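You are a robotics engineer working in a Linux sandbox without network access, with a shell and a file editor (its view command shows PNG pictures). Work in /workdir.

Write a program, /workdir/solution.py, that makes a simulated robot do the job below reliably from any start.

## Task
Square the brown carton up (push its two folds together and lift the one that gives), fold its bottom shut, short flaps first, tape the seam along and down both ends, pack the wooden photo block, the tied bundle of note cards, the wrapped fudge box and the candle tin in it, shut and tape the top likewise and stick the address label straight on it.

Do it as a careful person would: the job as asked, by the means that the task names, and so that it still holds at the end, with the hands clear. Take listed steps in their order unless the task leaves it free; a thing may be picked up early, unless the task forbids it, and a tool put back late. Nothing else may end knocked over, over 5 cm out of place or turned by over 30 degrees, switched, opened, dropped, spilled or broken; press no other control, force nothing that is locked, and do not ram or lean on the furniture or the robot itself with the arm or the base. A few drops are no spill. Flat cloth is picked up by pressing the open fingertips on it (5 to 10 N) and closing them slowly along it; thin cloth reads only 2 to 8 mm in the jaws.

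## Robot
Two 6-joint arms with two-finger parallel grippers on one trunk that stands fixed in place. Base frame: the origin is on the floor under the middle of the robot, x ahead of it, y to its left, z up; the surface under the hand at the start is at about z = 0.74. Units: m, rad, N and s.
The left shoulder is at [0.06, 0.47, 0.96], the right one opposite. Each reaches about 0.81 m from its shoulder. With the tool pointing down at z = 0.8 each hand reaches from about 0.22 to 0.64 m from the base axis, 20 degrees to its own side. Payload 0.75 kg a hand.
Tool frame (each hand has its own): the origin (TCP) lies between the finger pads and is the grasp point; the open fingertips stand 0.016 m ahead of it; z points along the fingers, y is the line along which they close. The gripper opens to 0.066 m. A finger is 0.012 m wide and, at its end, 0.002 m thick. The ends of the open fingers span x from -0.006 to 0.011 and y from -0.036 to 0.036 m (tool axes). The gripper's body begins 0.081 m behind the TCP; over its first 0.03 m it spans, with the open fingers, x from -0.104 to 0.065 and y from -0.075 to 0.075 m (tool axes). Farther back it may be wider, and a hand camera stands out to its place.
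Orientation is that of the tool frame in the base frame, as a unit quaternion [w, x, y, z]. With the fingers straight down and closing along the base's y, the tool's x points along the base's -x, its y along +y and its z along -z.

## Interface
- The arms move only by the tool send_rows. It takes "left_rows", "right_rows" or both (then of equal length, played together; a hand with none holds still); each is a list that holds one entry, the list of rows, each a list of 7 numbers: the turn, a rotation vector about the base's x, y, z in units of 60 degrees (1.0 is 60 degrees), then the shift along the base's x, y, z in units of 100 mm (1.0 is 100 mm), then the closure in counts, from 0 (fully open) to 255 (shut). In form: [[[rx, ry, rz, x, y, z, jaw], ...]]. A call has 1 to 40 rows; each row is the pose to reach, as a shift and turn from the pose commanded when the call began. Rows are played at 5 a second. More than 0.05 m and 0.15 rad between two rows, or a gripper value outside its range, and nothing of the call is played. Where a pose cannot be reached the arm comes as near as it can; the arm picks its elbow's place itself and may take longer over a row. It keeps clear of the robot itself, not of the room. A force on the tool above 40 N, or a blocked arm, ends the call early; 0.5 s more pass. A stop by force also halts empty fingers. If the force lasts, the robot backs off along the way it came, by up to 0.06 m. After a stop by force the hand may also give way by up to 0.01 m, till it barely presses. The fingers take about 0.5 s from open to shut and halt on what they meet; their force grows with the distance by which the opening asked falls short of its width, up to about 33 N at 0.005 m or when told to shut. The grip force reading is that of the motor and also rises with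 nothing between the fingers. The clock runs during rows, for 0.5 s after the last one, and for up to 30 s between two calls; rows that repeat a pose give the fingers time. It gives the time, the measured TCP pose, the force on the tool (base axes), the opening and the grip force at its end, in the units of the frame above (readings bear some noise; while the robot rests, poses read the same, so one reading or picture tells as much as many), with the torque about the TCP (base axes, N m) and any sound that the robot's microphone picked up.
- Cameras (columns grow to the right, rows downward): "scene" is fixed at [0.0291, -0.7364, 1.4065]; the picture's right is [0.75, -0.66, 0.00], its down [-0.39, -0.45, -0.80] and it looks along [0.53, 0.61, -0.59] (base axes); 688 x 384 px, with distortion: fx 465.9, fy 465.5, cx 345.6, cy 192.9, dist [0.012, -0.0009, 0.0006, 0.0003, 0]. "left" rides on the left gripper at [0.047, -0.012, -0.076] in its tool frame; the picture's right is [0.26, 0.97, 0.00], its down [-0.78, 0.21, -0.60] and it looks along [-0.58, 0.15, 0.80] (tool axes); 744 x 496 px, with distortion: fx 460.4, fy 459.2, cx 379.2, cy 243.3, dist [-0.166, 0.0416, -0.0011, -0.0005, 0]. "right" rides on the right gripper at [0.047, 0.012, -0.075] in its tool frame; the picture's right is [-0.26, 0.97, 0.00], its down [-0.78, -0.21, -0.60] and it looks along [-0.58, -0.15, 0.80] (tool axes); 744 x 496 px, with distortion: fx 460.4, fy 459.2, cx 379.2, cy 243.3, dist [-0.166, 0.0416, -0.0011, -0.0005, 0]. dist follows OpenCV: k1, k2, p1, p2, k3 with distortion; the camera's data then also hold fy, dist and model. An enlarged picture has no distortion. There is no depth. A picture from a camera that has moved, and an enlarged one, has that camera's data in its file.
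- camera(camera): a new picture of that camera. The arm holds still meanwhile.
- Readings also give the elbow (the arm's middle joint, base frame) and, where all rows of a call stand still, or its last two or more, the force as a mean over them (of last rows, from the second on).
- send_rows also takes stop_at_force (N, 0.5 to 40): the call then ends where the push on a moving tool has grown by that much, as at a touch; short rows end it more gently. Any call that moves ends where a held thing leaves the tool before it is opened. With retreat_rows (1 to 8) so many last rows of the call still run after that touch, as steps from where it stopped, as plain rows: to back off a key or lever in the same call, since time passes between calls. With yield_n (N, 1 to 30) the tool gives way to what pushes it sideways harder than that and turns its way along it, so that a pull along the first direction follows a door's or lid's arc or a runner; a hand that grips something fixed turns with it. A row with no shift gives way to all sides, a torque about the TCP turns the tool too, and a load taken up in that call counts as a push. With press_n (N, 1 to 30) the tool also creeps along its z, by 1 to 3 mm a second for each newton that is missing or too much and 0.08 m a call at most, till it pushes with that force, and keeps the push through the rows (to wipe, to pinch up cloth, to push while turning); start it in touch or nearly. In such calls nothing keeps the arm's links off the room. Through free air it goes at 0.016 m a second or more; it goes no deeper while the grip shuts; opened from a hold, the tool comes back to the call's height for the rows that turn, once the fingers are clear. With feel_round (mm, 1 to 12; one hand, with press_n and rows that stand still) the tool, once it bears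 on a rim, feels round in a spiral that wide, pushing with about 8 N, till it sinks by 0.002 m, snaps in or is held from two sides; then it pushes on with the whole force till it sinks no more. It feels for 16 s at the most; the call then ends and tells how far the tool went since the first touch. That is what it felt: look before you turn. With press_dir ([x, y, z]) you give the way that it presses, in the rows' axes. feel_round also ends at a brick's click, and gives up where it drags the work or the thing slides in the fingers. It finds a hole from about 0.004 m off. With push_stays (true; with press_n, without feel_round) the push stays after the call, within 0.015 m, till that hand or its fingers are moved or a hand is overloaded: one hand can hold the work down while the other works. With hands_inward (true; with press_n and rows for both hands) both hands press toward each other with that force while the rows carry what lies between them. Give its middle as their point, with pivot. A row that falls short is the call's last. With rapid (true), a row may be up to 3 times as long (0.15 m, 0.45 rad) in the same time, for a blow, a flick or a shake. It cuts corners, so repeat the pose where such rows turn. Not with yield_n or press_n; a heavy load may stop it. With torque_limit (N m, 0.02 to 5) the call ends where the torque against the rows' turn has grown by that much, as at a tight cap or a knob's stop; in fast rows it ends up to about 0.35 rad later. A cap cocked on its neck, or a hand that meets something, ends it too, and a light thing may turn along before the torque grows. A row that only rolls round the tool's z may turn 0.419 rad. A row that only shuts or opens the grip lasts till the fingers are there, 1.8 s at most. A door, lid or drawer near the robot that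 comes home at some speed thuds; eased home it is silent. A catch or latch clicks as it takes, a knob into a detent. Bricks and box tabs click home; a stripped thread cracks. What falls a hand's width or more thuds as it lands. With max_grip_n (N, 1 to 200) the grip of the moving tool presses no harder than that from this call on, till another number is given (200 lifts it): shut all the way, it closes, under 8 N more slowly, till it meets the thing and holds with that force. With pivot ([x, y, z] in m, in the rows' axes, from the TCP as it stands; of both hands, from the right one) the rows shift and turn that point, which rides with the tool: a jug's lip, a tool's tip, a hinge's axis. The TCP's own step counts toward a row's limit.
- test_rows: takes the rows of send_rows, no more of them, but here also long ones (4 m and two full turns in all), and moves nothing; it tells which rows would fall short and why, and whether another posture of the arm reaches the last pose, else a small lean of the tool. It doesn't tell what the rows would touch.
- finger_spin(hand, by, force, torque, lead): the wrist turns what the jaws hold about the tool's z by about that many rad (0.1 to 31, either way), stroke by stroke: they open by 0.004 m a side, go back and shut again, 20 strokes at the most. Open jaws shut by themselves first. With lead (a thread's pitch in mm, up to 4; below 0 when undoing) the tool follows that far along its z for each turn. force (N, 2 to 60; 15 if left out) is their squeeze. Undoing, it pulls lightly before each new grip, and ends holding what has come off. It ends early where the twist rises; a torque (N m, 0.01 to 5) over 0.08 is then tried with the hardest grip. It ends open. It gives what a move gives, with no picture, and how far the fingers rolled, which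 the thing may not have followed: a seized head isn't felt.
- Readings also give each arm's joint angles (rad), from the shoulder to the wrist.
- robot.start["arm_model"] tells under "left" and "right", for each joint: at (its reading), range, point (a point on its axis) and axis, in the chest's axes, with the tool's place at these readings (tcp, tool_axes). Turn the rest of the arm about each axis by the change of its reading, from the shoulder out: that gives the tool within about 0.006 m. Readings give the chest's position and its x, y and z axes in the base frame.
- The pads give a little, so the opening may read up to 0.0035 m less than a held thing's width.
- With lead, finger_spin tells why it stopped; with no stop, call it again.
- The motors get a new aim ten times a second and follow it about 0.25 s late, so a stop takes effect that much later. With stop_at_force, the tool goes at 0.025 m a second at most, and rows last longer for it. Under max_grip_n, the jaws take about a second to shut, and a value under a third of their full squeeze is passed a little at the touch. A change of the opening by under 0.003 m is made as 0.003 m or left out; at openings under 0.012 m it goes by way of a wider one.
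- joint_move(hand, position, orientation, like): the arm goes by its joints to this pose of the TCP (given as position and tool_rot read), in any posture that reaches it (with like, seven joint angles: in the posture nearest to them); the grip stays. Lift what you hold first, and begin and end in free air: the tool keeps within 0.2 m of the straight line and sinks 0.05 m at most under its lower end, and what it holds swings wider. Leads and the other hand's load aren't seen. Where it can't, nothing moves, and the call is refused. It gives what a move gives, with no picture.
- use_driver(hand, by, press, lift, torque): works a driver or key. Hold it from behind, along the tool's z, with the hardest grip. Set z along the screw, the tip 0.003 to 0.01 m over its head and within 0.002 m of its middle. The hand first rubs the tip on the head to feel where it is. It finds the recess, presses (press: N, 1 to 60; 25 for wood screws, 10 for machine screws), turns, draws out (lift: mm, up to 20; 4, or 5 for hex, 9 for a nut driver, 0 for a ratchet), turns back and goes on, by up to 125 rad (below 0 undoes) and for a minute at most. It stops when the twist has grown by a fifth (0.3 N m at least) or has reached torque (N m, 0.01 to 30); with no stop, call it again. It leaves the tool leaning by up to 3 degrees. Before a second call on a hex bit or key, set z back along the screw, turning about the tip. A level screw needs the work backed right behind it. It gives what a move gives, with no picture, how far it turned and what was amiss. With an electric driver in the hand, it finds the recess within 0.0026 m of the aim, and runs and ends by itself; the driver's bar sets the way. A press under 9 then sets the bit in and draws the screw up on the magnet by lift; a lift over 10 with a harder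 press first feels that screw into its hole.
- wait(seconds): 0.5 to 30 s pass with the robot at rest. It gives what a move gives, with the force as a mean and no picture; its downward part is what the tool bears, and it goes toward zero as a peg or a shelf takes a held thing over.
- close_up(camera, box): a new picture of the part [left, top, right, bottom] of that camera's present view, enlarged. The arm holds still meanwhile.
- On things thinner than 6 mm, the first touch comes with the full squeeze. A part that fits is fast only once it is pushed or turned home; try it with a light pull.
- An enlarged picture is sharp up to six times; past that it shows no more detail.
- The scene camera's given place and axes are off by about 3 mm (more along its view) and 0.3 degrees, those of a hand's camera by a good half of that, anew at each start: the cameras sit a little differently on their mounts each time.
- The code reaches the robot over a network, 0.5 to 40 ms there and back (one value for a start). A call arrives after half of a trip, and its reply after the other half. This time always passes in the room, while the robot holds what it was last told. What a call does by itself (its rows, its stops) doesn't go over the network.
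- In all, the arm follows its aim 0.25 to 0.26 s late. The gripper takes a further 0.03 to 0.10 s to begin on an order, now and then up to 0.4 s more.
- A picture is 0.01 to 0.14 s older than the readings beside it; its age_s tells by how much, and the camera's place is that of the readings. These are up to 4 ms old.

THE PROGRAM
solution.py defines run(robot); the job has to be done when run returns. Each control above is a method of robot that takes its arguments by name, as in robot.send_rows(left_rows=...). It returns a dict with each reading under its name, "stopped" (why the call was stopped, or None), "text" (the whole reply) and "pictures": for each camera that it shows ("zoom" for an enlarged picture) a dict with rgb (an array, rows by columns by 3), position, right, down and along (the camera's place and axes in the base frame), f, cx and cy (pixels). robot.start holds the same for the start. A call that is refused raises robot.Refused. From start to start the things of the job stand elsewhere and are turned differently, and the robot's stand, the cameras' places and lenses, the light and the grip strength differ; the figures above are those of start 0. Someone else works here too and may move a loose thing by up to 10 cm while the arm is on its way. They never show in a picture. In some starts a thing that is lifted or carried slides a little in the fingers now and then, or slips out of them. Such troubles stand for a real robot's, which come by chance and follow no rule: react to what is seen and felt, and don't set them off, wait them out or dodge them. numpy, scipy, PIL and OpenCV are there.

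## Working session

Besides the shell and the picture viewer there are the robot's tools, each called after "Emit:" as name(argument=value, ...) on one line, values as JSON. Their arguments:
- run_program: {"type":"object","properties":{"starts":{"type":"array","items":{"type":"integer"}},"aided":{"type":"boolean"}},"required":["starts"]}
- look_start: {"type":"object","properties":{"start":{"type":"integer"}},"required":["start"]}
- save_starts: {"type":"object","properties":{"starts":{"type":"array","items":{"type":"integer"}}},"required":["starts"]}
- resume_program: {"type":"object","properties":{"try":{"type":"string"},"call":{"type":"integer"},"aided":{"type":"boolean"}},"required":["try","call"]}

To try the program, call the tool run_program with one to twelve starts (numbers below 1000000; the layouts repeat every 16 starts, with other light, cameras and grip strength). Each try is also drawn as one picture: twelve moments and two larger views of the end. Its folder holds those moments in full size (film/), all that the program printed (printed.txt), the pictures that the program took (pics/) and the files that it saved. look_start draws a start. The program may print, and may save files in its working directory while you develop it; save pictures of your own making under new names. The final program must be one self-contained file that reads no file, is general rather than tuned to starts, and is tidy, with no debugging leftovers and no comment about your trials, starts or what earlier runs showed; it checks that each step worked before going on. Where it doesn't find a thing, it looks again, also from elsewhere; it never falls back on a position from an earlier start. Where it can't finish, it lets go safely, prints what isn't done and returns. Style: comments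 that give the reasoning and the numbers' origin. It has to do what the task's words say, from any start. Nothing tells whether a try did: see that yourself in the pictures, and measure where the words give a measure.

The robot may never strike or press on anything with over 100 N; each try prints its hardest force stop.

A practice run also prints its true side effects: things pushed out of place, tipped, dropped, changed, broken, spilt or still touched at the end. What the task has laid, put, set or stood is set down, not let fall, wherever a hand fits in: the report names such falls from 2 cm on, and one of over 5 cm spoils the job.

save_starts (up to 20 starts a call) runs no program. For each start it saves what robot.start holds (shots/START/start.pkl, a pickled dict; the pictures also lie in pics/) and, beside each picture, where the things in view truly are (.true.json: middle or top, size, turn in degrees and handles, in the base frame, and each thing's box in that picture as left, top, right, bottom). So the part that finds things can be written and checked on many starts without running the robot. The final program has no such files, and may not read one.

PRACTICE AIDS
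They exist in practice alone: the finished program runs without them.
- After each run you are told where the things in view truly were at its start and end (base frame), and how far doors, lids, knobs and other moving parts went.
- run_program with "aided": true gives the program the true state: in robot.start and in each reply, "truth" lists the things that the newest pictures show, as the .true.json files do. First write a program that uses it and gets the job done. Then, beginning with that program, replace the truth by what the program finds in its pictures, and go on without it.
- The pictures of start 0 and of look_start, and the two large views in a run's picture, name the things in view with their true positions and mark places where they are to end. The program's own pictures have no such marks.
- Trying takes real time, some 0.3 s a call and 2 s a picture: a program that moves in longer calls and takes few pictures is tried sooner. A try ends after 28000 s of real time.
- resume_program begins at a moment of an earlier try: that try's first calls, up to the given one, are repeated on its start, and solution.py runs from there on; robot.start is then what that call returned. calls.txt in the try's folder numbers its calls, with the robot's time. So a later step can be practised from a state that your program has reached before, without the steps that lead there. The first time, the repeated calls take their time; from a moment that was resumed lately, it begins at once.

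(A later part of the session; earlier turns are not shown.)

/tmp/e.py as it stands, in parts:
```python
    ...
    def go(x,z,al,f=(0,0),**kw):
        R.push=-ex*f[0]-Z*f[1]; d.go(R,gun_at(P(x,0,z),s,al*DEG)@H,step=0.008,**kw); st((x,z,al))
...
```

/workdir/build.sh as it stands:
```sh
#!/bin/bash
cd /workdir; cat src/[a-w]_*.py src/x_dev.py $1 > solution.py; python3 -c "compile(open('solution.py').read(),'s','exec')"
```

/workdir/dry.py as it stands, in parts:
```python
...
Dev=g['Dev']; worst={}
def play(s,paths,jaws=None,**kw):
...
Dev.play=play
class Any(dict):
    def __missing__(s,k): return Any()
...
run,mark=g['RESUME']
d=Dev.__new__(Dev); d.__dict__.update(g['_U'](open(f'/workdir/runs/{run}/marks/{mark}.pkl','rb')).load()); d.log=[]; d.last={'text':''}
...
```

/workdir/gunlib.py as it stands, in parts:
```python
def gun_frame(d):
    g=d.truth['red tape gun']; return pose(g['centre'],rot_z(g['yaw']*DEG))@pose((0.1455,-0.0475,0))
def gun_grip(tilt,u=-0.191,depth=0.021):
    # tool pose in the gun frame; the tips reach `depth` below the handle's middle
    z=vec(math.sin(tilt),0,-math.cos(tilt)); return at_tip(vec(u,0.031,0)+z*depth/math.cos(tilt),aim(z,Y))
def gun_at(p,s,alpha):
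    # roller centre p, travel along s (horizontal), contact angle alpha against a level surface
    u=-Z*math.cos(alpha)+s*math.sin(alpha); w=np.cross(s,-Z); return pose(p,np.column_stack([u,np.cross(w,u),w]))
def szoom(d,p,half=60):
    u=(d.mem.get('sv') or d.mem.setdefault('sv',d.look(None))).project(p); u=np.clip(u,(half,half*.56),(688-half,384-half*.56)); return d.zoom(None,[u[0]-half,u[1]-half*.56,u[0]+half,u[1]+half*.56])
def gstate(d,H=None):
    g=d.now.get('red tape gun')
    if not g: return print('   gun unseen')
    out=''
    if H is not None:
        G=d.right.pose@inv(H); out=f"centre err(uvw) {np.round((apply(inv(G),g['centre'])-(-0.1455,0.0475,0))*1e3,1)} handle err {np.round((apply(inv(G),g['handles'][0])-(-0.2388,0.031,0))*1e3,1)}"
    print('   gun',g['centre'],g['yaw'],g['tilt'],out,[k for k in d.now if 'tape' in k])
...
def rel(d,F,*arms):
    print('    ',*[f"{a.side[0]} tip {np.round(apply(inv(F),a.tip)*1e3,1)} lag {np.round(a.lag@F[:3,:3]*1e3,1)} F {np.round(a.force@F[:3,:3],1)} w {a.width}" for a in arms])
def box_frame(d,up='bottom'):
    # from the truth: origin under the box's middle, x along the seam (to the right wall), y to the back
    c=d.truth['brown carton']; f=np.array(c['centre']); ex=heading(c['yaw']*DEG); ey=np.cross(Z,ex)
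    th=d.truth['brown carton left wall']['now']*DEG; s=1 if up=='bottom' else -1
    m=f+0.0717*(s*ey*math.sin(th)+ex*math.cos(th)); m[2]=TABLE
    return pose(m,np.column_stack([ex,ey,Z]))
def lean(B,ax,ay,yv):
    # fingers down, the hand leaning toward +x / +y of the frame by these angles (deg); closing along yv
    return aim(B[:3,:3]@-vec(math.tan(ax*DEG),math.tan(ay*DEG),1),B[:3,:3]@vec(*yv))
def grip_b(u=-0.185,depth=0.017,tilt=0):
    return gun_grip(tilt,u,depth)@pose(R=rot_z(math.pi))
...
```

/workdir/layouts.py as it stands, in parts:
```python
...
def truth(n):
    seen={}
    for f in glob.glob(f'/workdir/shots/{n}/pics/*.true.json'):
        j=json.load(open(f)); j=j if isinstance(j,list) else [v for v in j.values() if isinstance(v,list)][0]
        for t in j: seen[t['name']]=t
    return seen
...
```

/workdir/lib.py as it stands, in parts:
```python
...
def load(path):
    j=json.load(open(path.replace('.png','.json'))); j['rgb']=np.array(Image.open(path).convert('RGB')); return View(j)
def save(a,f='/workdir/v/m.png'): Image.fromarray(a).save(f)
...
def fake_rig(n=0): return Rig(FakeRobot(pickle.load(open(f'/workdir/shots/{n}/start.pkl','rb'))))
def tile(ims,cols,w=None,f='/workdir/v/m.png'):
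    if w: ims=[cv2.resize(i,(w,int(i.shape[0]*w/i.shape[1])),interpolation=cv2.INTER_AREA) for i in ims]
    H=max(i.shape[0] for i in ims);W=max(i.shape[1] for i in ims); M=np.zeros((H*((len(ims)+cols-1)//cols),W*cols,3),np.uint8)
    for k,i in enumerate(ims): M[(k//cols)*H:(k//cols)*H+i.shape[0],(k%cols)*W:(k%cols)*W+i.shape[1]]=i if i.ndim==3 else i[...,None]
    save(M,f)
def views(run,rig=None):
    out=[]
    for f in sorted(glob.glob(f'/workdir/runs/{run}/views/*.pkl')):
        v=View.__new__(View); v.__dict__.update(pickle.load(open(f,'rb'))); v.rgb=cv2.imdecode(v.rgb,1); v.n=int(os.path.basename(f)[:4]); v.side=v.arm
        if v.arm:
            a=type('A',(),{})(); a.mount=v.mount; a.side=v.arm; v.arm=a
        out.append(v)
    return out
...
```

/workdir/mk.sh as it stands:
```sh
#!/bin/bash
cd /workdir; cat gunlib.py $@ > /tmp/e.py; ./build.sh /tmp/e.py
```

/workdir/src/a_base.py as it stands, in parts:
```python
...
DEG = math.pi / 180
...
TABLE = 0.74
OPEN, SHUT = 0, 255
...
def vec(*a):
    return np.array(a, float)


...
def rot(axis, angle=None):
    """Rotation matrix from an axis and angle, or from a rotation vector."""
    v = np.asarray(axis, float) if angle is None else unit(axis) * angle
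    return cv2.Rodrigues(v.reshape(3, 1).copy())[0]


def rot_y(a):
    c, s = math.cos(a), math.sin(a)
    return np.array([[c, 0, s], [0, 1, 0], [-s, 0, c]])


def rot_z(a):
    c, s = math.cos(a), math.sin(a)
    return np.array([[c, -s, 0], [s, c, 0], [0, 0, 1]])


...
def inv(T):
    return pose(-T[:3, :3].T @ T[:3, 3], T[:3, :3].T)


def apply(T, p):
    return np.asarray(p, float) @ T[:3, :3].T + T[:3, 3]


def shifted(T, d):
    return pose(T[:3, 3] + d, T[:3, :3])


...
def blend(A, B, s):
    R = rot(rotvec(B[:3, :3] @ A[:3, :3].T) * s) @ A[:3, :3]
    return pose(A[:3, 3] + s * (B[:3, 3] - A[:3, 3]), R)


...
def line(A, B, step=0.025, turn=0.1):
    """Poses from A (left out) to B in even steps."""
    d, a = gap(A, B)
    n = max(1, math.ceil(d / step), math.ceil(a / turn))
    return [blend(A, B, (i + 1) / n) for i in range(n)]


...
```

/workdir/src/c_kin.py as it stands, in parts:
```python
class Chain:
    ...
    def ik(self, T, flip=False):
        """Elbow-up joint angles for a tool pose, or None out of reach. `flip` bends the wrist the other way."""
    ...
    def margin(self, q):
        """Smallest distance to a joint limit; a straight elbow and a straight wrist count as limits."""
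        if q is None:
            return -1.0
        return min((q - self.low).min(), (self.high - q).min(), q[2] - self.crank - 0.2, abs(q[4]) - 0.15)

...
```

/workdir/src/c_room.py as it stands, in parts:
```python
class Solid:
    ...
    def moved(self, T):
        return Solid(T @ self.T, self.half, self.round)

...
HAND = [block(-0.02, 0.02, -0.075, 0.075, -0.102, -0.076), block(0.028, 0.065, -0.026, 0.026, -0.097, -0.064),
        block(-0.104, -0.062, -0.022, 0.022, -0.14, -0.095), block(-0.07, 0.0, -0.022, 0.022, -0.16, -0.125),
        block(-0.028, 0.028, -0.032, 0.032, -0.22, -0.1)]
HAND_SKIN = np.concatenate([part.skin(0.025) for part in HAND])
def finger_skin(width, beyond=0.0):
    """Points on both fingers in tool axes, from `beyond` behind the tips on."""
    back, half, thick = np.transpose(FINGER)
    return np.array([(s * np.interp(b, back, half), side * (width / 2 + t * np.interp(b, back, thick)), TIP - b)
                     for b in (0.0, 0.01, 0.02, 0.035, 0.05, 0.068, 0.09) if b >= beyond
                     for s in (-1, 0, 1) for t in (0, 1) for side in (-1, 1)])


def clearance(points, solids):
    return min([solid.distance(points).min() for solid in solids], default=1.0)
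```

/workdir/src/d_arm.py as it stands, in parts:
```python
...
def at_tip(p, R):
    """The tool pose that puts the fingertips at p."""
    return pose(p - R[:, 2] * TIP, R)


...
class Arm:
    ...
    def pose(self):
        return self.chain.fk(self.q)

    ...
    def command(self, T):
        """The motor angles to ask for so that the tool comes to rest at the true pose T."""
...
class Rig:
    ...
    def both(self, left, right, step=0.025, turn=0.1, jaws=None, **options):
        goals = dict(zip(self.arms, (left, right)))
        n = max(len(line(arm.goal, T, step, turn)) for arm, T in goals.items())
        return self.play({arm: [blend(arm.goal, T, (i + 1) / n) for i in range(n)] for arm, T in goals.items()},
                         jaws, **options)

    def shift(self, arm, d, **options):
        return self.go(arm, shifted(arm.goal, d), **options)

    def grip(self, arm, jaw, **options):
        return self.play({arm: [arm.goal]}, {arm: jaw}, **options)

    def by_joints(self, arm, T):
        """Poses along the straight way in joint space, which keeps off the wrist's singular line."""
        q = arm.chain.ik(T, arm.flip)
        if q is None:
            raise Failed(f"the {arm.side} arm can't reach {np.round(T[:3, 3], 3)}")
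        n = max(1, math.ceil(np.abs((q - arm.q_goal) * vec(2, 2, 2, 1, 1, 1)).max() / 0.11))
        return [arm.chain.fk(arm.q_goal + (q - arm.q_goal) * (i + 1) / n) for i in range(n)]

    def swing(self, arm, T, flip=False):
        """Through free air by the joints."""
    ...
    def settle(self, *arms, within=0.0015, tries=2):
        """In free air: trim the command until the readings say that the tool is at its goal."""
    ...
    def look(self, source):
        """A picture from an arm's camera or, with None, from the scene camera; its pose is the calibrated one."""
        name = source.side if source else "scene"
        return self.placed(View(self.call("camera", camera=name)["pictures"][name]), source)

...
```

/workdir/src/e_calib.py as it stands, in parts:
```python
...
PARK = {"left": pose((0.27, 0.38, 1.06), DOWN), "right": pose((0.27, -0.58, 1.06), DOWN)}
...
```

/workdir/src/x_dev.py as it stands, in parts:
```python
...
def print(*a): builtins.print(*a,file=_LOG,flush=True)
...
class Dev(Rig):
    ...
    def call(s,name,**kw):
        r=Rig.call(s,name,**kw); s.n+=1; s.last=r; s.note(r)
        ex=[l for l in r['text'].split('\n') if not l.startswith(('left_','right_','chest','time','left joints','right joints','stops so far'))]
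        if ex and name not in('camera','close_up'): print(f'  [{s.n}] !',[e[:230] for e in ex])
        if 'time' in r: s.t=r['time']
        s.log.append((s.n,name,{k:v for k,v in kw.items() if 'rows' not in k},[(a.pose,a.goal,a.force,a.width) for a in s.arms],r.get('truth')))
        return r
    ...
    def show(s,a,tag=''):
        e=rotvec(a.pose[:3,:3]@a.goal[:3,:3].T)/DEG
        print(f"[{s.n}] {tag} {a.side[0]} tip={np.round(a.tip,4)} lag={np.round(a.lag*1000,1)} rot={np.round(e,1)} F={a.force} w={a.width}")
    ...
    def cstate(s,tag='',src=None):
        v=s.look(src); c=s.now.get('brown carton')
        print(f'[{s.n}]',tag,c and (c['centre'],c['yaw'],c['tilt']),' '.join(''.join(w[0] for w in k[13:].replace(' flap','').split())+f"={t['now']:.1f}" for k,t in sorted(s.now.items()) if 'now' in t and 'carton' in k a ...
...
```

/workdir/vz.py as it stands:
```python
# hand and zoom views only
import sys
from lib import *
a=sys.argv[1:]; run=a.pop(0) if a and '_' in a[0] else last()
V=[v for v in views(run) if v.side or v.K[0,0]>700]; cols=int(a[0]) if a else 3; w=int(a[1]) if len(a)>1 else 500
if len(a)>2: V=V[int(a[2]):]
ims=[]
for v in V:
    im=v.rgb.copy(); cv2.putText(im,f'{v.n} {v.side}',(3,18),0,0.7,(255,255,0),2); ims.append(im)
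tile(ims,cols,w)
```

```bash
cd /workdir; cat runs/049_start11/out.txt | cut -c1-200 | grep -v '^left_\|^right_\|^chest'; python3 vz.py
```

```text
[243] left off ([0.316, -0.049, 0.859], -112.0, 90) bb=90.3 bw=90.4 fb=90.3 lb=90.0 lw=89.6 rb=90.0 rw=89.6
== mark peek call 246
[247] (-0.11, 0.181, 20) roller [-109.    -1.2  177.8] F [ 7.8  0.4 -5.2]
       [0.316, -0.049, 0.859] 90
[249] (-0.13, 0.181, 20) roller [-129.3   -1.8  178.6] F [ 8.8  0.9 -4.8]
       [0.316, -0.049, 0.859] 90
[251] (-0.15, 0.181, 20) roller [-148.6   -2.   177.6] F [ 9.9  0.9 -5.1]
       [0.316, -0.049, 0.859] 90
[253] (-0.15, 0.168, 20) roller [-151.    -1.3  166.8] F [ 0.   0.  -1.7]
       [0.316, -0.049, 0.859] 90
[255] (-0.155, 0.168, 20) roller [-153.9   -1.   165.2] F [ 6.5  0.4 -3.9]
       [0.316, -0.049, 0.859] 90
  [257] ! ['heard: snap']
[257] (-0.16, 0.175, 20) roller [-158.9   -0.7  172.7] F [10.1  0.2 -4.5]
       [0.316, -0.049, 0.859] 90
[259] (-0.16, 0.19, 20) roller [-159.2   -0.9  183.7] F [ 1.5  0.5 -7.1]
       [0.316, -0.049, 0.859] 90
[261] (-0.16, 0.22, 20) roller [-159.9   -0.6  209.7] F [-0.9 -0.2 -8.3]
       [0.316, -0.049, 0.859] 90
```

View /workdir/v/m.png

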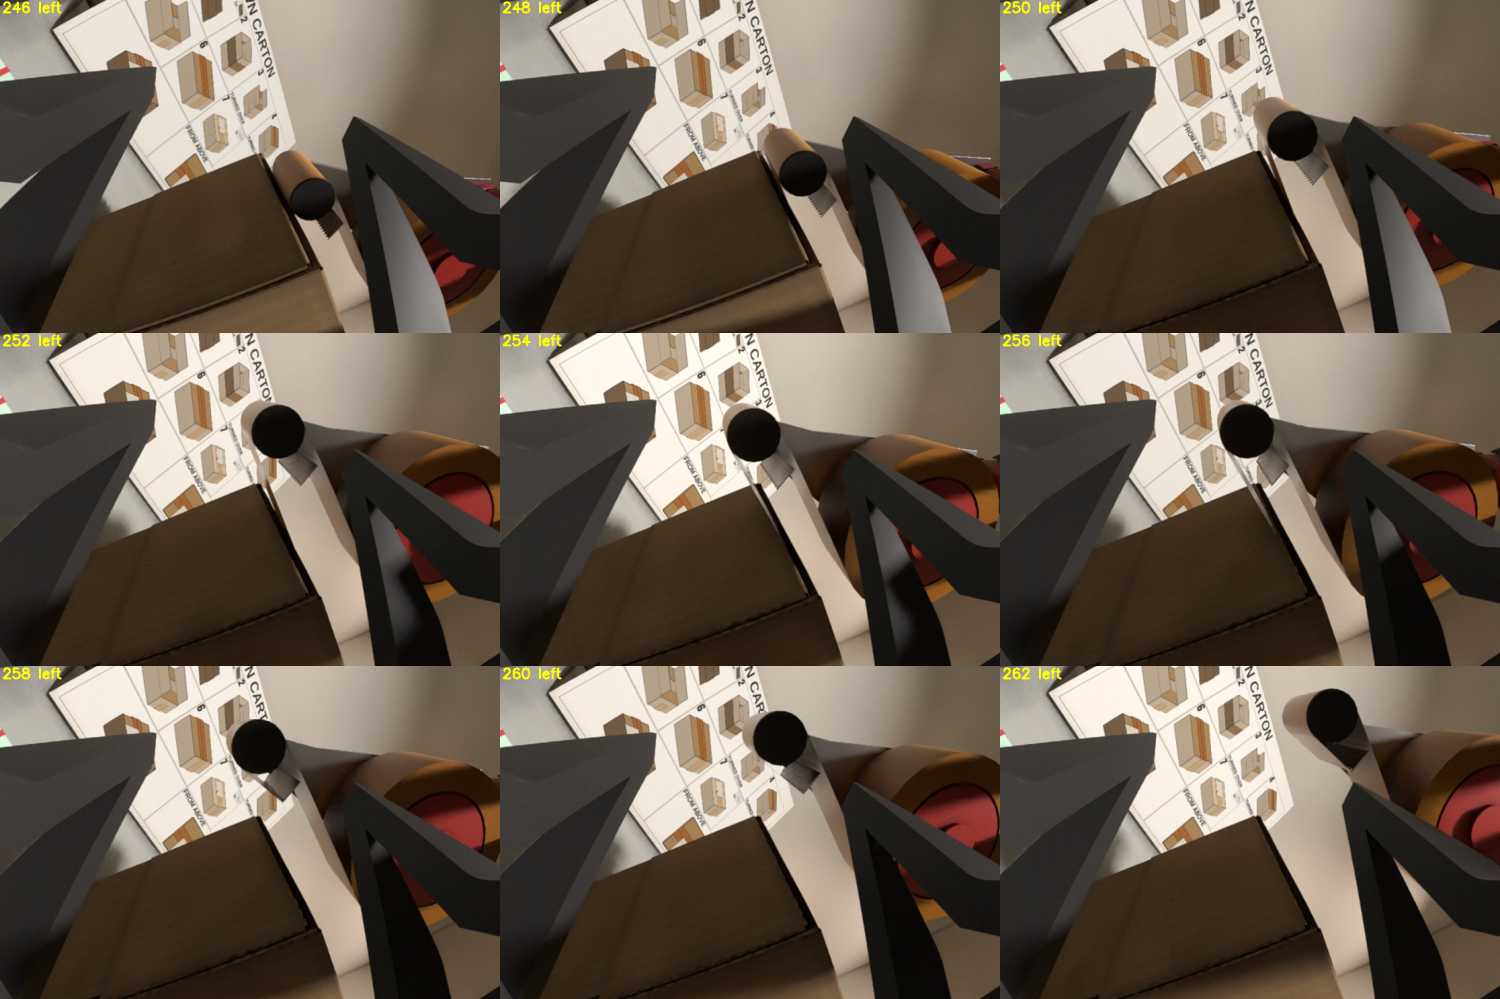

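```bash
cd /workdir; python3 - <<'E'
from lib import *
V={v.n:v for v in views('049_start11')}
ims=[]
for n in (246,250,256,258):
    im=V[n].rgb[80:460,300:600]; im=(255*(im/255.)**0.6).astype(np.uint8); ims.append(cv2.resize(im,None,fx=1.4,fy=1.4,interpolation=cv2.INTER_CUBIC))
f=np.array(Image.open(sorted(glob.glob('runs/049_start11/film/*'))[-1]).convert('RGB')); print(f.shape)
tile(ims,4)
E
cp v/m.png v/m0.png; python3 - <<'E'
from lib import *
import glob
f=np.array(Image.open(sorted(glob.glob('/workdir/runs/049_start11/film/*'))[-1]).convert('RGB')); h,w=f.shape[:2]
save(cv2.resize(f[int(h*.4):int(h*.75),int(w*.42):int(w*.6)],None,fx=5,fy=5,interpolation=cv2.INTER_CUBIC),'/workdir/v/m1.png')
E
```

```text
(400, 640, 3)
```

View /workdir/v/m0.png

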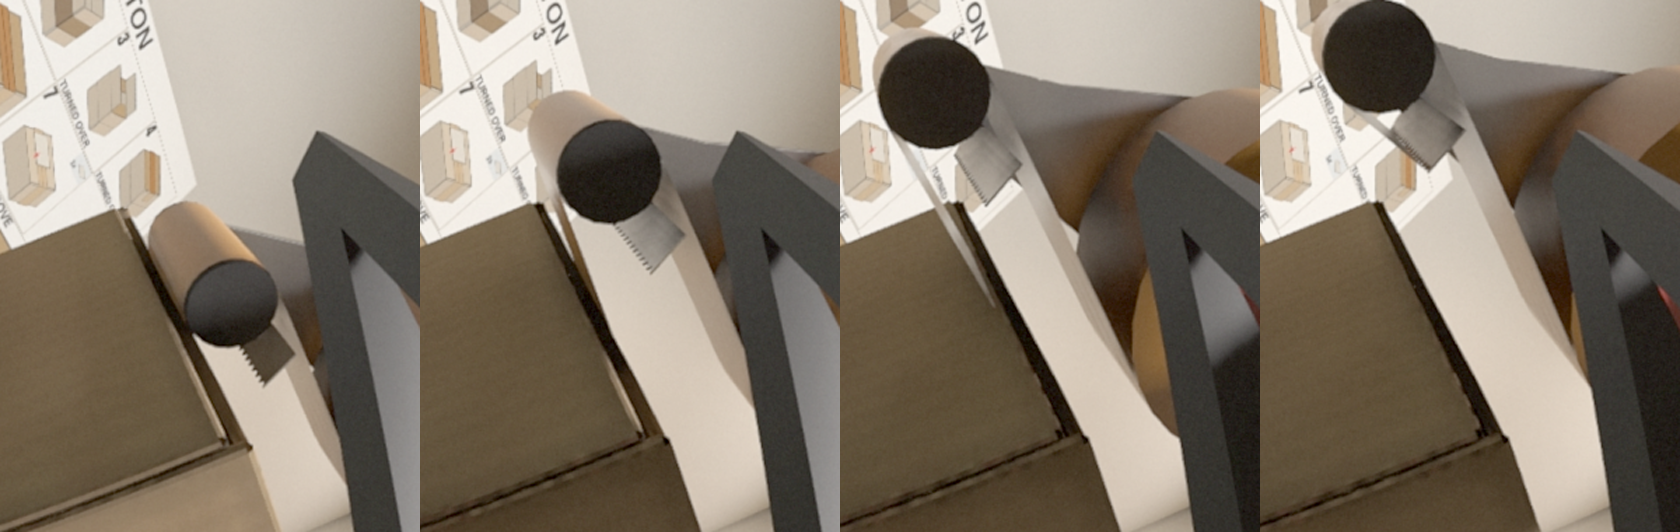

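```bash
cd /workdir; cat > t1.py <<'E'
from lib import *
exec(open('gunlib.py').read())
rig=fake_rig(11); R=rig.right; C=R.chain
WAY=[(0.16,0.122,25),(0.113,0.122,25),(0.113,0.18,25),(0.0,0.18,0),(-0.10,0.18,-35),(-0.113,0.165,-45),(-0.113,0.12,-45),(-0.113,0.12,-25)]
def path(H,B,flip,dz=0):
    s=-B[:3,0]; T=[gun_at(apply(B,(x,0,z+dz)),s,al*DEG)@H for x,z,al in WAY]; P=[T[0]]
    for t in T[1:]: P+=line(P[-1],t,0.02,0.1)
    Q=[C.ik(p,flip) for p in P]
    if any(q is None for q in Q): return -1,None
    Q=np.array(Q)
    if np.abs(np.diff(Q,axis=0)).max()>0.5: return -0.5,Q
    return min(C.margin(q) for q in Q),Q
if __name__=='__main__':
  for name,hf in (('A',lambda t:gun_grip(t,-0.185,0.017)),('B',lambda t:grip_b(tilt=t))):
    for tilt in (-20,0,20,35):
      for flip in (False,True):
        H=hf(tilt*DEG); out=[]
        for x in (0.36,0.38):
          for y in (0.0,-0.05,-0.1):
            for psi in range(70,181,10):
                B=pose((x,y,TABLE),rot_z((psi+180)*DEG)); m=min(path(H,B,flip)[0],path(H,B,flip,-0.068)[0])
                if m>0.1: out.append((x,y,psi,round(float(m),2)))
        print(name,tilt,flip,out)
  B=pose((0.37,-0.01,TABLE),rot_z(310*DEG)); print(path(grip_b(),B,True)[1][::5])
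E
python3 t1.py
```

```text
A -20 False [(0.36, 0.0, 120, 0.12), (0.36, -0.05, 110, 0.23), (0.36, -0.05, 170, 0.17), (0.36, -0.1, 90, 0.12), (0.36, -0.1, 100, 0.26), (0.36, -0.1, 170, 0.22), (0.38, -0.05, 110, 0.23), (0.38, -0.05, 160, 0.11), (0.38, -0.1, 90, 0.11), (0.38, -0.1, 100, 0.25), (0.38, -0.1, 160, 0.16), (0.38, -0.1, 170, 0.15)]
A -20 True []
A 0 False [(0.36, -0.1, 100, 0.19), (0.38, -0.1, 100, 0.15)]
A 0 True []
A 20 False []
A 20 True []
A 35 False []
A 35 True []
B -20 False []
B -20 True [(0.36, 0.0, 120, 0.22), (0.36, 0.0, 130, 0.34), (0.36, 0.0, 140, 0.44), (0.36, 0.0, 150, 0.39), (0.36, 0.0, 160, 0.26), (0.36, -0.05, 120, 0.18), (0.36, -0.05, 130, 0.28), (0.36, -0.05, 140, 0.37), (0.36, -0.05, 150, 0.39), (0.36, -0.05, 160, 0.31), (0.36, -0.05, 170, 0.17), (0.36, -0.1, 120, 0.12), (0.36, -0.1, 130, 0.22), (0.36, -0.1, 140, 0.31), (0.36, -0.1, 150, 0.27), (0.36, -0.1, 160, 0.2), (0.36, -0.1, 170, 0.13), (0.38, 0.0, 120, 0.21), (0.38, 0.0, 130, 0.33), (0.38, 0.0, 140, 0.43), (0.38, 0.0, 150, 0.35), (0.38, 0.0, 160, 0.21), (0.38, -0.05, 110, 0.12), (0.38, -0.05, 120, 0.23), (0.38, -0.05, 130, 0.33), (0.38, -0.05, 140, 0.42), (0.38, -0.05, 150, 0.39), (0.38, -0.05, 160, 0.26), (0.38, -0.1, 120, 0.17), (0.38, -0.1, 130, 0.27), (0.38, -0.1, 140, 0.36), (0.38, -0.1, 150, 0.29), (0.38, -0.1, 160, 0.22), (0.38, -0.1, 170, 0.15)]
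B 0 False []
B 0 True [(0.36, 0.0, 120, 0.19), (0.36, 0.0, 130, 0.37), (0.36, 0.0, 140, 0.37), (0.36, 0.0, 150, 0.37), (0.36, 0.0, 160, 0.36), (0.36, 0.0, 170, 0.14), (0.36, -0.05, 110, 0.2), (0.36, -0.05, 120, 0.37), (0.36, -0.05, 130, 0.45), (0.36, -0.05, 140, 0.39), (0.36, -0.05, 150, 0.41), (0.36, -0.05, 160, 0.41), (0.36, -0.05, 170, 0.23), (0.36, -0.1, 100, 0.22), (0.36, -0.1, 110, 0.38), (0.36, -0.1, 120, 0.5), (0.36, -0.1, 130, 0.44), (0.36, -0.1, 140, 0.42), (0.36, -0.1, 150, 0.44), (0.36, -0.1, 160, 0.44), (0.36, -0.1, 170, 0.28), (0.38, 0.0, 120, 0.19), (0.38, 0.0, 130, 0.37), (0.38, 0.0, 140, 0.35), (0.38, 0.0, 150, 0.36), (0.38, 0.0, 160, 0.3), (0.38, -0.05, 110, 0.19), (0.38, -0.05, 120, 0.37), (0.38, -0.05, 130, 0.43), (0.38, -0.05, 140, 0.38), (0.38, -0.05, 150, 0.41), (0.38, -0.05, 160, 0.35), (0.38, -0.05, 170, 0.14), (0.38, -0.1, 100, 0.2), (0.38, -0.1, 110, 0.37), (0.38, -0.1, 120, 0.49), (0.38, -0.1, 130, 0.43), (0.38, -0.1, 140, 0.42), (0.38, -0.1, 150, 0.44), (0.38, -0.1, 160, 0.39), (0.38, -0.1, 170, 0.2)]
B 20 False []
B 20 True []
B 35 False [(0.36, 0.0, 140, 0.12), (0.36, 0.0, 150, 0.13), (0.38, 0.0, 140, 0.14), (0.38, 0.0, 150, 0.14), (0.38, -0.05, 140, 0.11)]
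B 35 True []
[[ 0.3715  0.2894  2.075  -0.4437 -0.8443  0.7421]
 [ 0.5024  0.1687  2.0897 -0.3028 -0.7105  0.6689]
 [ 0.7251  0.0864  2.0743  0.0484 -0.5905  0.2216]
 [ 0.9973  0.1035  1.9916  0.5522 -0.5966 -0.4277]
 [ 1.2348  0.2211  1.8361  0.9048 -0.7079 -0.9907]
 [ 1.4213  0.3993  1.5865  1.1423 -0.8148 -1.4831]
 [ 1.5405  0.6238  1.3257  1.2522 -0.9039 -1.8663]
 [ 1.4998  0.6023  1.4791  1.1289 -0.9188 -1.5194]]
```

```bash
cd /workdir; cat > t2.py <<'E'
from t1 import *
guns=[]
for n in range(16):
    for f in glob.glob(f'shots/{n}/pics/*.true.json'):
        g=[t for t in json.load(open(f))['things'] if t['name']=='red tape gun']
        if g: guns.append(g[0]); break
for n in range(16,24):
    for v in views(f'046_start{n}'):
        if 'red tape gun' in v.truth: guns.append(v.truth['red tape gun']); break
guns=list({tuple(g['centre']):g for g in guns}.values())
H=grip_b(); B=pose((0.37,-0.01,TABLE),rot_z(310*DEG)); Tend=gun_at(apply(B,(0.2,0,0.125)),-B[:3,0],0)
def run(g,sgn,delta,T1,to,verbose=False):
    G=pose(g['centre'],rot_z(g['yaw']*DEG))@pose((0.1455,-0.0475,0)); yaw0=g['yaw']*DEG; grip=(G@H)[:3,3]
    P=[]
    for s in np.linspace(0,1,22):
        F=pose((0,0,0),rot_z(yaw0+sgn*T1*s)@rot_y(s*63*DEG)@rot(X,-sgn*delta*max(0,1-s*2))); p=grip+(to-grip)*s-(F@H)[:3,3]; p[2]=TABLE-apply(F,(0.008,0,-0.029))[2]
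        P.append(pose(p,F[:3,:3])@H)
    y1=yaw0+sgn*T1; y2=(220 if sgn>0 else -140)*DEG; p1=P[-1][:3,3]; p2=(Tend@H)[:3,3]
    for s in np.linspace(0,1,22)[1:]:
        P.append(pose(p1+(p2-p1)*s+Z*0.04*math.sin(s*math.pi),rot_z(y1+(y2-y1)*s)@rot_y((63+27*min(1,2*s))*DEG)@H[:3,:3]))
    Q=[C.ik(p,True) for p in P]
    if any(q is None for q in Q): return -1
    Q=np.array(Q)
    if verbose: print(Q[::3])
    if np.abs(np.diff(Q,axis=0)).max()>0.6: return -0.5
    M=[C.margin(q) for q in Q]
    return min(min(M[:5])+0.25,min(M[5:]))
for g in guns:
    G=pose(g['centre'],rot_z(g['yaw']*DEG))@pose((0.1455,-0.0475,0)); p=(G@H)[:3,3]; print(np.round(p,2),g['yaw'],round(g['yaw']-math.degrees(math.atan2(p[1]+0.47,p[0]-0.06))))
res=[]
for sgn in (1,-1):
  for T1 in (60,90,120):
    for to in ((0.38,-0.5),(0.44,-0.5),(0.5,-0.5),(0.44,-0.42),(0.44,-0.58)):
      for dl in (7,-7):
        m=[run(g,sgn,dl*DEG,T1*DEG,vec(*to,0)) for g in guns]; res.append((round(min(m),2),round(np.median(m),2),sgn,T1,to,dl))
for r in sorted(res)[::-1][:12]: print(r)
E
python3 t2.py
```

```text
[ 0.45 -0.61  0.77] -4.0 15
[ 0.41 -0.42  0.77] -5.0 -13
[ 0.46 -0.52  0.77] 22.0 28
[ 0.47 -0.72  0.77] 0.0 31
[ 0.47 -0.62  0.77] 6.0 26
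[ 0.44 -0.51  0.77] 4.0 9
[ 0.48 -0.63  0.77] 0.0 20
[ 0.41 -0.49  0.77] 1.0 4
(np.float64(0.07), np.float64(0.15), 1, 120, (0.44, -0.58), 7)
(np.float64(0.06), np.float64(0.15), 1, 120, (0.44, -0.5), 7)
(np.float64(0.06), np.float64(0.15), 1, 120, (0.38, -0.5), 7)
(np.float64(0.06), np.float64(0.14), 1, 120, (0.5, -0.5), 7)
(np.float64(0.04), np.float64(0.14), 1, 120, (0.44, -0.42), 7)
(np.float64(0.04), np.float64(0.13), 1, 90, (0.44, -0.58), 7)
(np.float64(0.03), np.float64(0.12), 1, 90, (0.44, -0.5), 7)
(np.float64(0.03), np.float64(0.12), 1, 90, (0.38, -0.5), 7)
(np.float64(0.02), np.float64(0.11), 1, 90, (0.5, -0.5), 7)
(np.float64(0.01), np.float64(0.11), 1, 90, (0.44, -0.42), 7)
(np.float64(-0.0), np.float64(0.07), 1, 60, (0.44, -0.58), 7)
(np.float64(-0.01), np.float64(0.04), -1, 120, (0.44, -0.42), 7)
```

```bash
cd /workdir; python3 - <<'E'
s=open('t2.py').read()
s=s.replace("F=pose((0,0,0),rot_z(yaw0+sgn*T1*s)@rot_y(s*63*DEG)@rot(X,-sgn*delta*max(0,1-s*2))); p=grip+(to-grip)*s-(F@H)[:3,3]",
"th=max(0,(s-0.3)/0.7); F=pose((0,0,0),rot_z(yaw0+(sgn*T1-yaw0)*np.interp(s,(0,0.3,1),(0,0.55,1)))@rot_y(th*63*DEG)@rot(X,-sgn*delta*max(0,1-th*2))); p=grip+(to-grip)*min(1,s/0.5)-(F@H)[:3,3]")
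s=s.replace("y1=yaw0+sgn*T1;","y1=sgn*T1;").replace("min(M[:5])+0.25,min(M[5:])","min(M[:9])+0.25,min(M[9:])").replace("for dl in (7,-7)","for dl in (7,)").replace("for g in guns:\n    G=","for g in []:\n    G=")
s+="\nprint(run(guns[1],1,7*DEG,90*DEG,vec(0.44,-0.5,0),True))\nprint(run(guns[1],-1,7*DEG,90*DEG,vec(0.44,-0.5,0),True))"
open('t2.py','w').write(s)
E
python3 t2.py
```

```text
(np.float64(0.21), np.float64(0.22), 1, 90, (0.38, -0.5), 7)
(np.float64(0.21), np.float64(0.22), -1, 120, (0.44, -0.42), 7)
(np.float64(0.21), np.float64(0.22), -1, 120, (0.38, -0.5), 7)
(np.float64(0.2), np.float64(0.24), 1, 120, (0.38, -0.5), 7)
(np.float64(0.2), np.float64(0.22), 1, 120, (0.44, -0.5), 7)
(np.float64(0.2), np.float64(0.21), 1, 120, (0.44, -0.42), 7)
(np.float64(0.2), np.float64(0.21), 1, 90, (0.44, -0.58), 7)
(np.float64(0.19), np.float64(0.2), 1, 120, (0.5, -0.5), 7)
(np.float64(0.19), np.float64(0.2), -1, 120, (0.44, -0.5), 7)
(np.float64(0.18), np.float64(0.21), 1, 120, (0.44, -0.58), 7)
(np.float64(0.18), np.float64(0.19), 1, 90, (0.44, -0.5), 7)
(np.float64(0.17), np.float64(0.18), -1, 120, (0.5, -0.5), 7)
[[ 0.2078  0.4553  2.0476  2.9557 -0.6829  0.442 ]
 [ 0.1424  0.4407  2.0774  2.9314 -0.609  -0.0329]
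 [ 0.0622  0.4318  2.0954  2.9625 -0.5407 -0.5688]
 [ 0.0596  0.413   1.9423  2.8702 -0.8696 -0.7257]
 [ 0.1123  0.4198  1.8081  2.7348 -1.1616 -0.7971]
 [ 0.2022  0.4257  1.7493  2.5691 -1.3592 -0.8271]
 [ 0.2925  0.4231  1.7701  2.3706 -1.4653 -0.8294]
 [ 0.371   0.4261  1.8439  2.1603 -1.5258 -0.7952]
 [ 0.5284  0.343   1.9419  1.9562 -1.4991 -0.8359]
 [ 0.6482  0.2628  2.0481  1.7208 -1.435  -0.841 ]
 [ 0.7151  0.1983  2.1546  1.4357 -1.3413 -0.7817]
 [ 0.7171  0.1336  2.2313  1.1341 -1.1769 -0.6881]
 [ 0.6598  0.0836  2.2551  0.7883 -0.9402 -0.5354]
 [ 0.564   0.1     2.2139  0.277  -0.7625 -0.2028]
 [ 0.4689  0.1868  2.0855 -0.3469 -0.7319  0.2627]]
0.1840928064185956
[[ 0.0755  0.4119  2.0924 -2.9353 -0.6275 -0.0038]
 [ 0.0175  0.4066  2.103  -2.9453 -0.5828  0.3319]
 [-0.0319  0.4068  2.1025 -2.9833 -0.5473  0.7007]
 [-0.1568  0.4054  1.9341 -2.8781 -0.891   0.7015]
 [-0.259   0.437   1.7717 -2.7677 -1.2094  0.7266]
 [-0.3414  0.4607  1.6885 -2.6177 -1.4275  0.7636]
 [-0.4262  0.4744  1.6805 -2.4347 -1.5588  0.7835]
 [-0.5009  0.4912  1.7271 -2.2416 -1.6382  0.7771]
 [-0.4381  0.4004  1.8436 -2.0261 -1.5924  0.8389]
 [-0.3518  0.3147  1.9632 -1.7905 -1.5166  0.8592]
 [-0.2336  0.2495  2.0739 -1.5239 -1.4223  0.8194]
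 [-0.0795  0.1888  2.1486 -1.271  -1.2733  0.759 ]
 [ 0.0989  0.1403  2.1744 -1.0329 -1.0628  0.684 ]
 [ 0.2876  0.1409  2.1555 -0.7291 -0.8718  0.5217]
 [ 0.4689  0.1868  2.0855 -0.3469 -0.7319  0.2627]]
0.17627690977036892
```

```bash
cd /workdir; cat >> gunlib.py <<'E'
def gun_path(arm,G,H,to,end,delta):
    yaw0=math.atan2(G[1,0],G[0,0]); grip=(G@H)[:3,3]; P=[]; T1=100*DEG
    for s in np.linspace(0,1,25):
        th=max(0,(s-0.3)/0.7); F=pose((0,0,0),rot_z(yaw0+(T1-yaw0)*np.interp(s,(0,0.3,1),(0,0.55,1)))@rot_y(th*63*DEG)@rot(X,-delta*max(0,1-th*2))); p=grip+(to-grip)*min(1,s/0.5)-(F@H)[:3,3]
        p[2]=TABLE-0.063*0-apply(F,(0.008,0,-0.029))[2] if th>0 else grip[2]-(F@H)[2,3]
        if 0<th<0.3: p[2]=(th*p[2]+(0.3-th)*(grip[2]-(F@H)[2,3]))/0.3 if False else p[2]
        P.append(pose(p,F[:3,:3])@H)
    y2=math.atan2(end[1,2],end[0,2])%(2*math.pi); p1=P[-1][:3,3]; p2=(end@H)[:3,3]; A=[]
    for s in np.linspace(0,1,25)[1:]:
        A.append(pose(p1+(p2-p1)*s+Z*0.04*math.sin(s*math.pi),rot_z(T1+(y2-T1)*s)@rot_y((63+27*min(1,2*s))*DEG)@H[:3,:3]))
    return P,A
E
cat > e23.py <<'E'
RESUME=('042_start11','shorts2')
def main(d,L,R):
    B=box_frame(d); P=lambda *p:apply(B,p); ex,ey=B[:3,0],B[:3,1]
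    T=at_tip(P(0,-0.0718,0.207),lean(B,15,0,(0,1,0)))
    if R.chain.margin(R.chain.ik(T))<R.chain.margin(R.chain.ik(T@pose(R=rot_z(math.pi)))): T=T@pose(R=rot_z(math.pi))
    print(R.chain.ik(T))
    d.play({L:d.by_joints(L,PARK['left']),R:d.by_joints(R,shifted(T,Z*0.07))},{R:100}); d.go(R,T); d.grip(R,SHUT); d.show(R); d.cstate('pinched')
    B2=pose((0.375,-0.01,TABLE),rot_z(-50*DEG)); M=inv(B)@T
    d.play({R:[blend(B,B2,s)@M for s in np.linspace(0,1,16)[1:]]}); d.settle(R); d.grip(R,100); d.shift(R,Z*0.07); d.cstate('moved')
    B=box_frame(d); print(B[:3,3]); ex,ey=B[:3,0],B[:3,1]; B=B2 if B[0,0]<0 else B; ex,ey=B[:3,0],B[:3,1]
    def long(s,th):
        r=0.055; t=th*DEG; p=vec(0,0.069-r*math.sin(t)+0.006*math.cos(t),0.167+r*math.cos(t)+0.006*math.sin(t))*vec(1,-s,1)
        p[0]=s*np.interp(th,(50,90),(0,0.008))
        return at_tip(P(*p),lean(B,s*52,-s*np.interp(th,(0,90),(35,8)),(0,s,0)))
    d.play({L:d.by_joints(L,shifted(long(-1,-15),Z*0.06)),R:d.by_joints(R,shifted(long(1,-15),Z*0.06))},{L:SHUT,R:SHUT})
    d.both(long(-1,-15),long(1,-15)); d.cstate('pre'); print(L.q,R.q)
    def arc2(a,b,f):
        ts=np.linspace(a,b,int(abs(b-a)/8)+2)[1:]
        for s,arm in ((-1,L),(1,R)): arm.push=-f*(-s*ey*math.cos(b*DEG)+Z*math.sin(b*DEG))
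        d.play({L:[long(-1,t) for t in ts],R:[long(1,t) for t in ts]}); d.cstate(b); rel(d,B,L,R)
    for a,b,f in ((-15,25,3),(25,60,6),(60,90,6)): arc2(a,b,f)
    d.call('wait',seconds=7)
    arc2(90,30,0); d.both(shifted(L.goal,Z*0.05-ex*0.05),shifted(R.goal,Z*0.05+ex*0.05)); d.cstate('free'); d.mark('longs')
    T=at_tip(P(-0.05,0,0.22),lean(B,-45,0,(0,-1,0)))
    d.play({L:d.by_joints(L,T),R:d.by_joints(R,PARK['right'])},{L:110,R:OPEN})
    L.push=-Z*10; d.go(L,at_tip(P(-0.05,0,0.172),T[:3,:3]),step=0.006); d.cstate('hold'); rel(d,B,L)
    d.look(R); print(d.truth['red tape gun'],R.offset); d.mem['B']=B; d.mark('hold')
    G=gun_frame(d); H=grip_b()
    for delta in np.arange(2,12,0.5)*DEG:
        PP,A=gun_path(R,G,H,vec(0.42,-0.48,0),gun_at(P(0.2,0,0.125),-ex,0),delta)
        if all(R.chain.margin(R.chain.ik(T,True)-R.offset)>0.03 and R.chain.ik(T,True)[3]>0 for T in PP): break
    print('delta',delta/DEG)
    d.swing(R,shifted(PP[0],Z*0.2),True); d.show(R); print(R.q); R.flip=True
    d.go(R,shifted(PP[0],Z*0.05)); d.settle(R); d.go(R,PP[0],step=0.015); d.show(R); d.grip(R,SHUT); d.show(R); d.look(R); gstate(d,H)
    d.play({R:PP[1:8]}); d.show(R); d.look(R); gstate(d,H)
    R.load,R.load_at=0.3,apply(inv(H),(-0.13,0.045,0))
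    d.play({R:PP[8:]}); d.show(R); d.look(R); gstate(d,H)
    R.load=0.4
    d.play({R:A}); d.show(R); print(R.q); d.look(R); gstate(d,H); szoom(d,P(0.2,0,0.2),90)
    d.mem.update(H=H,B=B); d.mark('gun')
E
python3 - <<'E'
s=open('/workdir/dry.py').read()
s=s.replace("class Any(dict)","""def swing(s,a,T,flip=False):
    if flip==a.flip: return play(s,{a:s.by_joints(a,T)})
    a.flip=flip; a.command(T); a.q_read=a.q_goal-a.offset; return True
Dev.swing=swing
class Any(dict)""")
open('/workdir/dry.py','w').write(s)
E
./mk.sh e23.py; python3 dry.py
```

```text
  line for a,b,f in ((-15,25,3),(25,60,6),(60,90,6)): arc2(a,b,f) left margin 0.05 q=[-0.88  0.3   1.82 -1.04  0.21 -2.11]Traceback (most recent call last):
  File "/workdir/dry.py", line 37, in <module>
    g['main'](d,d.left,d.right); builtins.print('dry ok')
    ~~~~~~~~~^^^^^^^^^^^^^^^^^^
  File "solution.py", line 819, in main
    for a,b,f in ((-15,25,3),(25,60,6),(60,90,6)): arc2(a,b,f)
                                                   ~~~~^^^^^^^
  File "solution.py", line 818, in arc2
    d.play({L:[long(-1,t) for t in ts],R:[long(1,t) for t in ts]}); d.cstate(b); rel(d,B,L,R)
    ~~~~~~^^^^^^^^^^^^^^^^^^^^^^^^^^^^^^^^^^^^^^^^^^^^^^^^^^^^^^^^
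  File "/workdir/dry.py", line 11, in play
    q0=a.q_goal; a.command(T); q=a.q_goal; mm=a.chain.margin(q-a.offset)
                 ~~~~~~~~~^^^
  File "solution.py", line 341, in command
    raise Failed(f"the {self.side} arm can't reach {np.round(T[:3, 3], 3)}")
<run_path>.Failed: the left arm can't reach [0.374 0.016 0.923]
```

```bash
cd /workdir; cat > des.py <<'E'
from lib import *
exec(open('gunlib.py').read())
rig=fake_rig(11); L,R=rig.arms
def skin(T,w=0,beyond=0): return apply(T,np.r_[HAND_SKIN,finger_skin(w,beyond)])
def hh(A,B,wa=0,wb=0):
    a,b=skin(A,wa),skin(B,wb)
    return min(clearance(a,[s.moved(B) for s in HAND]),clearance(b,[s.moved(A) for s in HAND]),np.linalg.norm(apply(A,finger_skin(wa,0.02))[:,None]-apply(B,finger_skin(wb,0.02))[None],axis=2).min())
def mg(arm,Ts,flip=False):
    Q=[arm.chain.ik(T,flip) for T in Ts]
    if any(q is None for q in Q): return -1
    return round(float(min(arm.chain.margin(q) for q in Q)),2)
def box(x,y,psi): return pose((x,y,TABLE),rot_z((psi+180)*DEG))
E
cat > t3.py <<'E'
from des import *
def long(B,s,th,ax,ay,roll,h):
    r=0.055; t=th*DEG; p=vec(0,0.069-r*math.sin(t)+0.006*math.cos(t),h+r*math.cos(t)+0.006*math.sin(t))*vec(1,-s,1)
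    p[0]=s*np.interp(th,(50,90),(0,0.008))
    return at_tip(apply(B,p),lean(B,s*ax,-s*ay,(0,s,0))@rot_z(roll*DEG))
ts=(-15,10,30,50,70,90)
for s,arm in((-1,L),(1,R)):
  res=[]
  for ax in (20,30,40,52):
    for ay in (20,30,40,50):
      for roll in (-60,-30,0,30,60):
        m=1;c=1
        for B in (box(0.36,-0.01,130),box(0.39,-0.01,130)):
          for h in (0.167,0.099):
            Ts=[long(B,s,t,ax,ay,roll,h) for t in ts]; m=min(m,mg(arm,Ts))
        c=hh(Ts[-1],long(B,-s,90,ax,ay,roll,h)); z=skin(Ts[-1],0,0.03)[:,2].min()-TABLE-h
        res.append((m,ax,ay,roll,round(c,3),round(z,3)))
  print([tuple(map(float,r)) for r in sorted(res)[::-1] if r[4]>0.015][:14])
E
python3 t3.py
```

```text
[(0.57, 52.0, 50.0, 60.0, 0.051, -0.024), (0.57, 52.0, 50.0, 30.0, 0.054, -0.031), (0.57, 52.0, 50.0, 0.0, 0.05, -0.029), (0.57, 52.0, 50.0, -30.0, 0.054, -0.012), (0.53, 40.0, 40.0, 60.0, 0.044, -0.001), (0.53, 40.0, 40.0, 30.0, 0.045, -0.003), (0.53, 40.0, 40.0, 0.0, 0.042, 0.002), (0.52, 30.0, 40.0, 60.0, 0.043, 0.008), (0.52, 30.0, 40.0, 30.0, 0.041, 0.008), (0.52, 30.0, 40.0, 0.0, 0.039, 0.014), (0.52, 30.0, 30.0, 60.0, 0.025, 0.019), (0.52, 30.0, 30.0, 30.0, 0.03, 0.021), (0.51, 40.0, 50.0, 60.0, 0.049, -0.018), (0.51, 40.0, 50.0, 30.0, 0.05, -0.019)]
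[(0.61, 52.0, 40.0, 60.0, 0.047, -0.012), (0.61, 52.0, 40.0, 30.0, 0.05, -0.022), (0.61, 52.0, 40.0, 0.0, 0.046, -0.021), (0.61, 52.0, 40.0, -30.0, 0.05, -0.004), (0.61, 52.0, 40.0, -60.0, 0.053, -0.008), (0.59, 40.0, 20.0, 60.0, 0.034, 0.016), (0.59, 40.0, 20.0, 30.0, 0.037, 0.016), (0.59, 40.0, 20.0, 0.0, 0.032, 0.017), (0.59, 40.0, 20.0, -30.0, 0.039, 0.016), (0.59, 40.0, 20.0, -60.0, 0.039, 0.019), (0.56, 52.0, 30.0, 60.0, 0.043, -0.002), (0.56, 52.0, 30.0, 30.0, 0.046, -0.016), (0.56, 52.0, 30.0, 0.0, 0.042, -0.016), (0.56, 52.0, 30.0, -30.0, 0.046, -0.002)]
```

```bash
cd /workdir; sed -i 's/lean(B,s\*52,-s\*np.interp(th,(0,90),(35,8)),(0,s,0))/lean(B,s*35,-s*33,(0,s,0))/; s/T=at_tip(P(-0.05,0,0.22),lean(B,-45,0,(0,-1,0)))/T=at_tip(P(-0.06,0,0.23),lean(B,-20,0,(0,-1,0)))/; s/at_tip(P(-0.05,0,0.172)/at_tip(P(-0.06,0,0.171)/' e23.py; ./mk.sh e23.py; python3 dry.py
```

```text
  line d.go(R,shifted(PP[0],Z*0.05)); d.settle(R); d.go(R,PP[0],step=0.015);  right margin 0.06 q=[-0.26  0.08  1.88  3.02 -1.12 -0.5 ]
  line d.go(R,shifted(PP[0],Z*0.05)); d.settle(R); d.go(R,PP[0],step=0.015);  right margin 0.11 q=[-0.26  0.34  2.05  2.97 -0.69 -0.42]
  line d.play({R:PP[1:8]}); d.show(R); d.look(R); gstate(d,H) right margin 0.04 q=[-0.12  0.39  2.15  3.04 -0.48 -1.11]
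  line d.play({R:PP[8:]}); d.show(R); d.look(R); gstate(d,H) right margin 0.11 q=[-0.08  0.38  2.13  2.96 -0.54 -1.05]
dry ok
```

Emit:
resume_program(try="042_start11", call=164, aided=true)

```text
start 11: the program ran to its end; ended at 401 s after 42 calls; force stops 0; side effects: parcel back bottom is still touched; parcel front bottom is still touched; parcel gun is still touched; picture: runs/050_start11/film.png
truly, at the start (base frame, m): brown carton middle [0.48, -0.063, 0.742], turned -69.0 degrees; wooden photo block middle [0.357, 0.183, 0.752], turned -88.0 degrees; brown carton inside top [0.441, -0.078, 0.813], turned -69.0 degrees; tied bundle of note cards middle [0.498, 0.123, 0.75], turned -100.0 degrees; wrapped fudge box middle [0.344, 0.267, 0.757], turned 54.0 degrees; candle tin middle [0.491, 0.306, 0.757], turned -110.0 degrees; address label middle [0.602, 0.214, 0.815], turned -98.0 degrees; brown carton left bottom flap middle [0.395, -0.064, 0.748], turned to 0.0 degrees (shut 90.0, open 0.0); brown carton front bottom flap middle [0.402, -0.093, 0.742], turned to 0.0 degrees (shut 90.0, open 0.0); brown carton left wall middle [0.469, -0.035, 0.748], turned to 2.0 degrees (shut 90.0, open 0.0); label feeder middle [0.628, 0.21, 0.777], turned -98.0 degrees; brown carton back bottom flap middle [0.452, -0.224, 0.751], turned to 0.0 degrees (shut 90.0, open 0.0); brown carton back wall middle [0.53, -0.194, 0.751], turned to 178.0 degrees (shut 90.0, open 0.0); brown carton left top flap middle [0.544, -0.007, 0.748], turned to 0.0 degrees (shut 90.0, open 0.0); brown carton front top flap middle [0.559, -0.034, 0.742], turned to 0.0 degrees (shut 90.0, open 0.0)
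truly, at the end (base frame, m): brown carton middle [0.31, -0.052, 0.859], turned -52.0 degrees; wooden photo block middle [0.357, 0.183, 0.752], turned -88.0 degrees; brown carton inside top [0.367, -0.008, 0.901], turned -52.0 degrees; tied bundle of note cards middle [0.498, 0.123, 0.75], turned -100.0 degrees; wrapped fudge box middle [0.344, 0.267, 0.757], turned 54.0 degrees; candle tin middle [0.491, 0.306, 0.757], turned -110.0 degrees; address label middle [0.602, 0.214, 0.815], turned -98.0 degrees; brown carton left bottom flap middle [0.327, 0.042, 0.903], turned to 90.0 degrees (shut 90.0, open 0.0); brown carton front bottom flap middle [0.339, -0.03, 0.907], turned to 90.3 degrees (shut 90.0, open 0.0); red tape gun middle [0.523, -0.208, 0.998], turned 156.0 degrees; brown carton back bottom flap middle [0.399, 0.011, 0.907], turned to 90.3 degrees (shut 90.0, open 0.0); brown carton left wall middle [0.306, 0.071, 0.859], turned to 87.8 degrees (shut 90.0, open 0.0); brown carton back wall middle [0.427, 0.033, 0.859], turned to 92.1 degrees (shut 90.0, open 0.0); brown carton right bottom flap middle [0.41, -0.061, 0.903], turned to 90.0 degrees (shut 90.0, open 0.0); brown carton left top flap middle [0.306, 0.071, 0.779], turned to 0.0 degrees (shut 90.0, open 0.0); brown carton front top flap middle [0.311, -0.051, 0.775], turned to 1.0 degrees (shut 90.0, open 0.0)
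truly, parts that move: brown carton left bottom flap turns from 90 (shut) to 0 (open) degrees: 0 at the start, 0 to 90.1 on the way, 90 at the end; brown carton front bottom flap turns from 90 (shut) to 0 (open) degrees: 0 at the start, -0.1 to 90.3 on the way, 90.3 at the end; brown carton left wall turns from 90 (shut) to 0 (open) degrees: 2 at the start, 2 to 88.9 on the way, 87.8 at the end; brown carton back bottom flap turns from 90 (shut) to 0 (open) degrees: 0 at the start, 0 to 90.3 on the way, 90.3 at the end; brown carton back wall turns from 90 (shut) to 0 (open) degrees: 178 at the start, 91.1 to 178 on the way, 92.1 at the end; brown carton left top flap turns from 90 (shut) to 0 (open) degrees: 0 at the start, 0 to 0 on the way, 0 at the end; brown carton front top flap turns from 90 (shut) to 0 (open) degrees: 0 at the start, 0 to 1.8 on the way, 1 at the end; brown carton right bottom flap turns from 90 (shut) to 0 (open) degrees: 89.3 at the start, 89.2 to 90 on the way, 90 at the end
```

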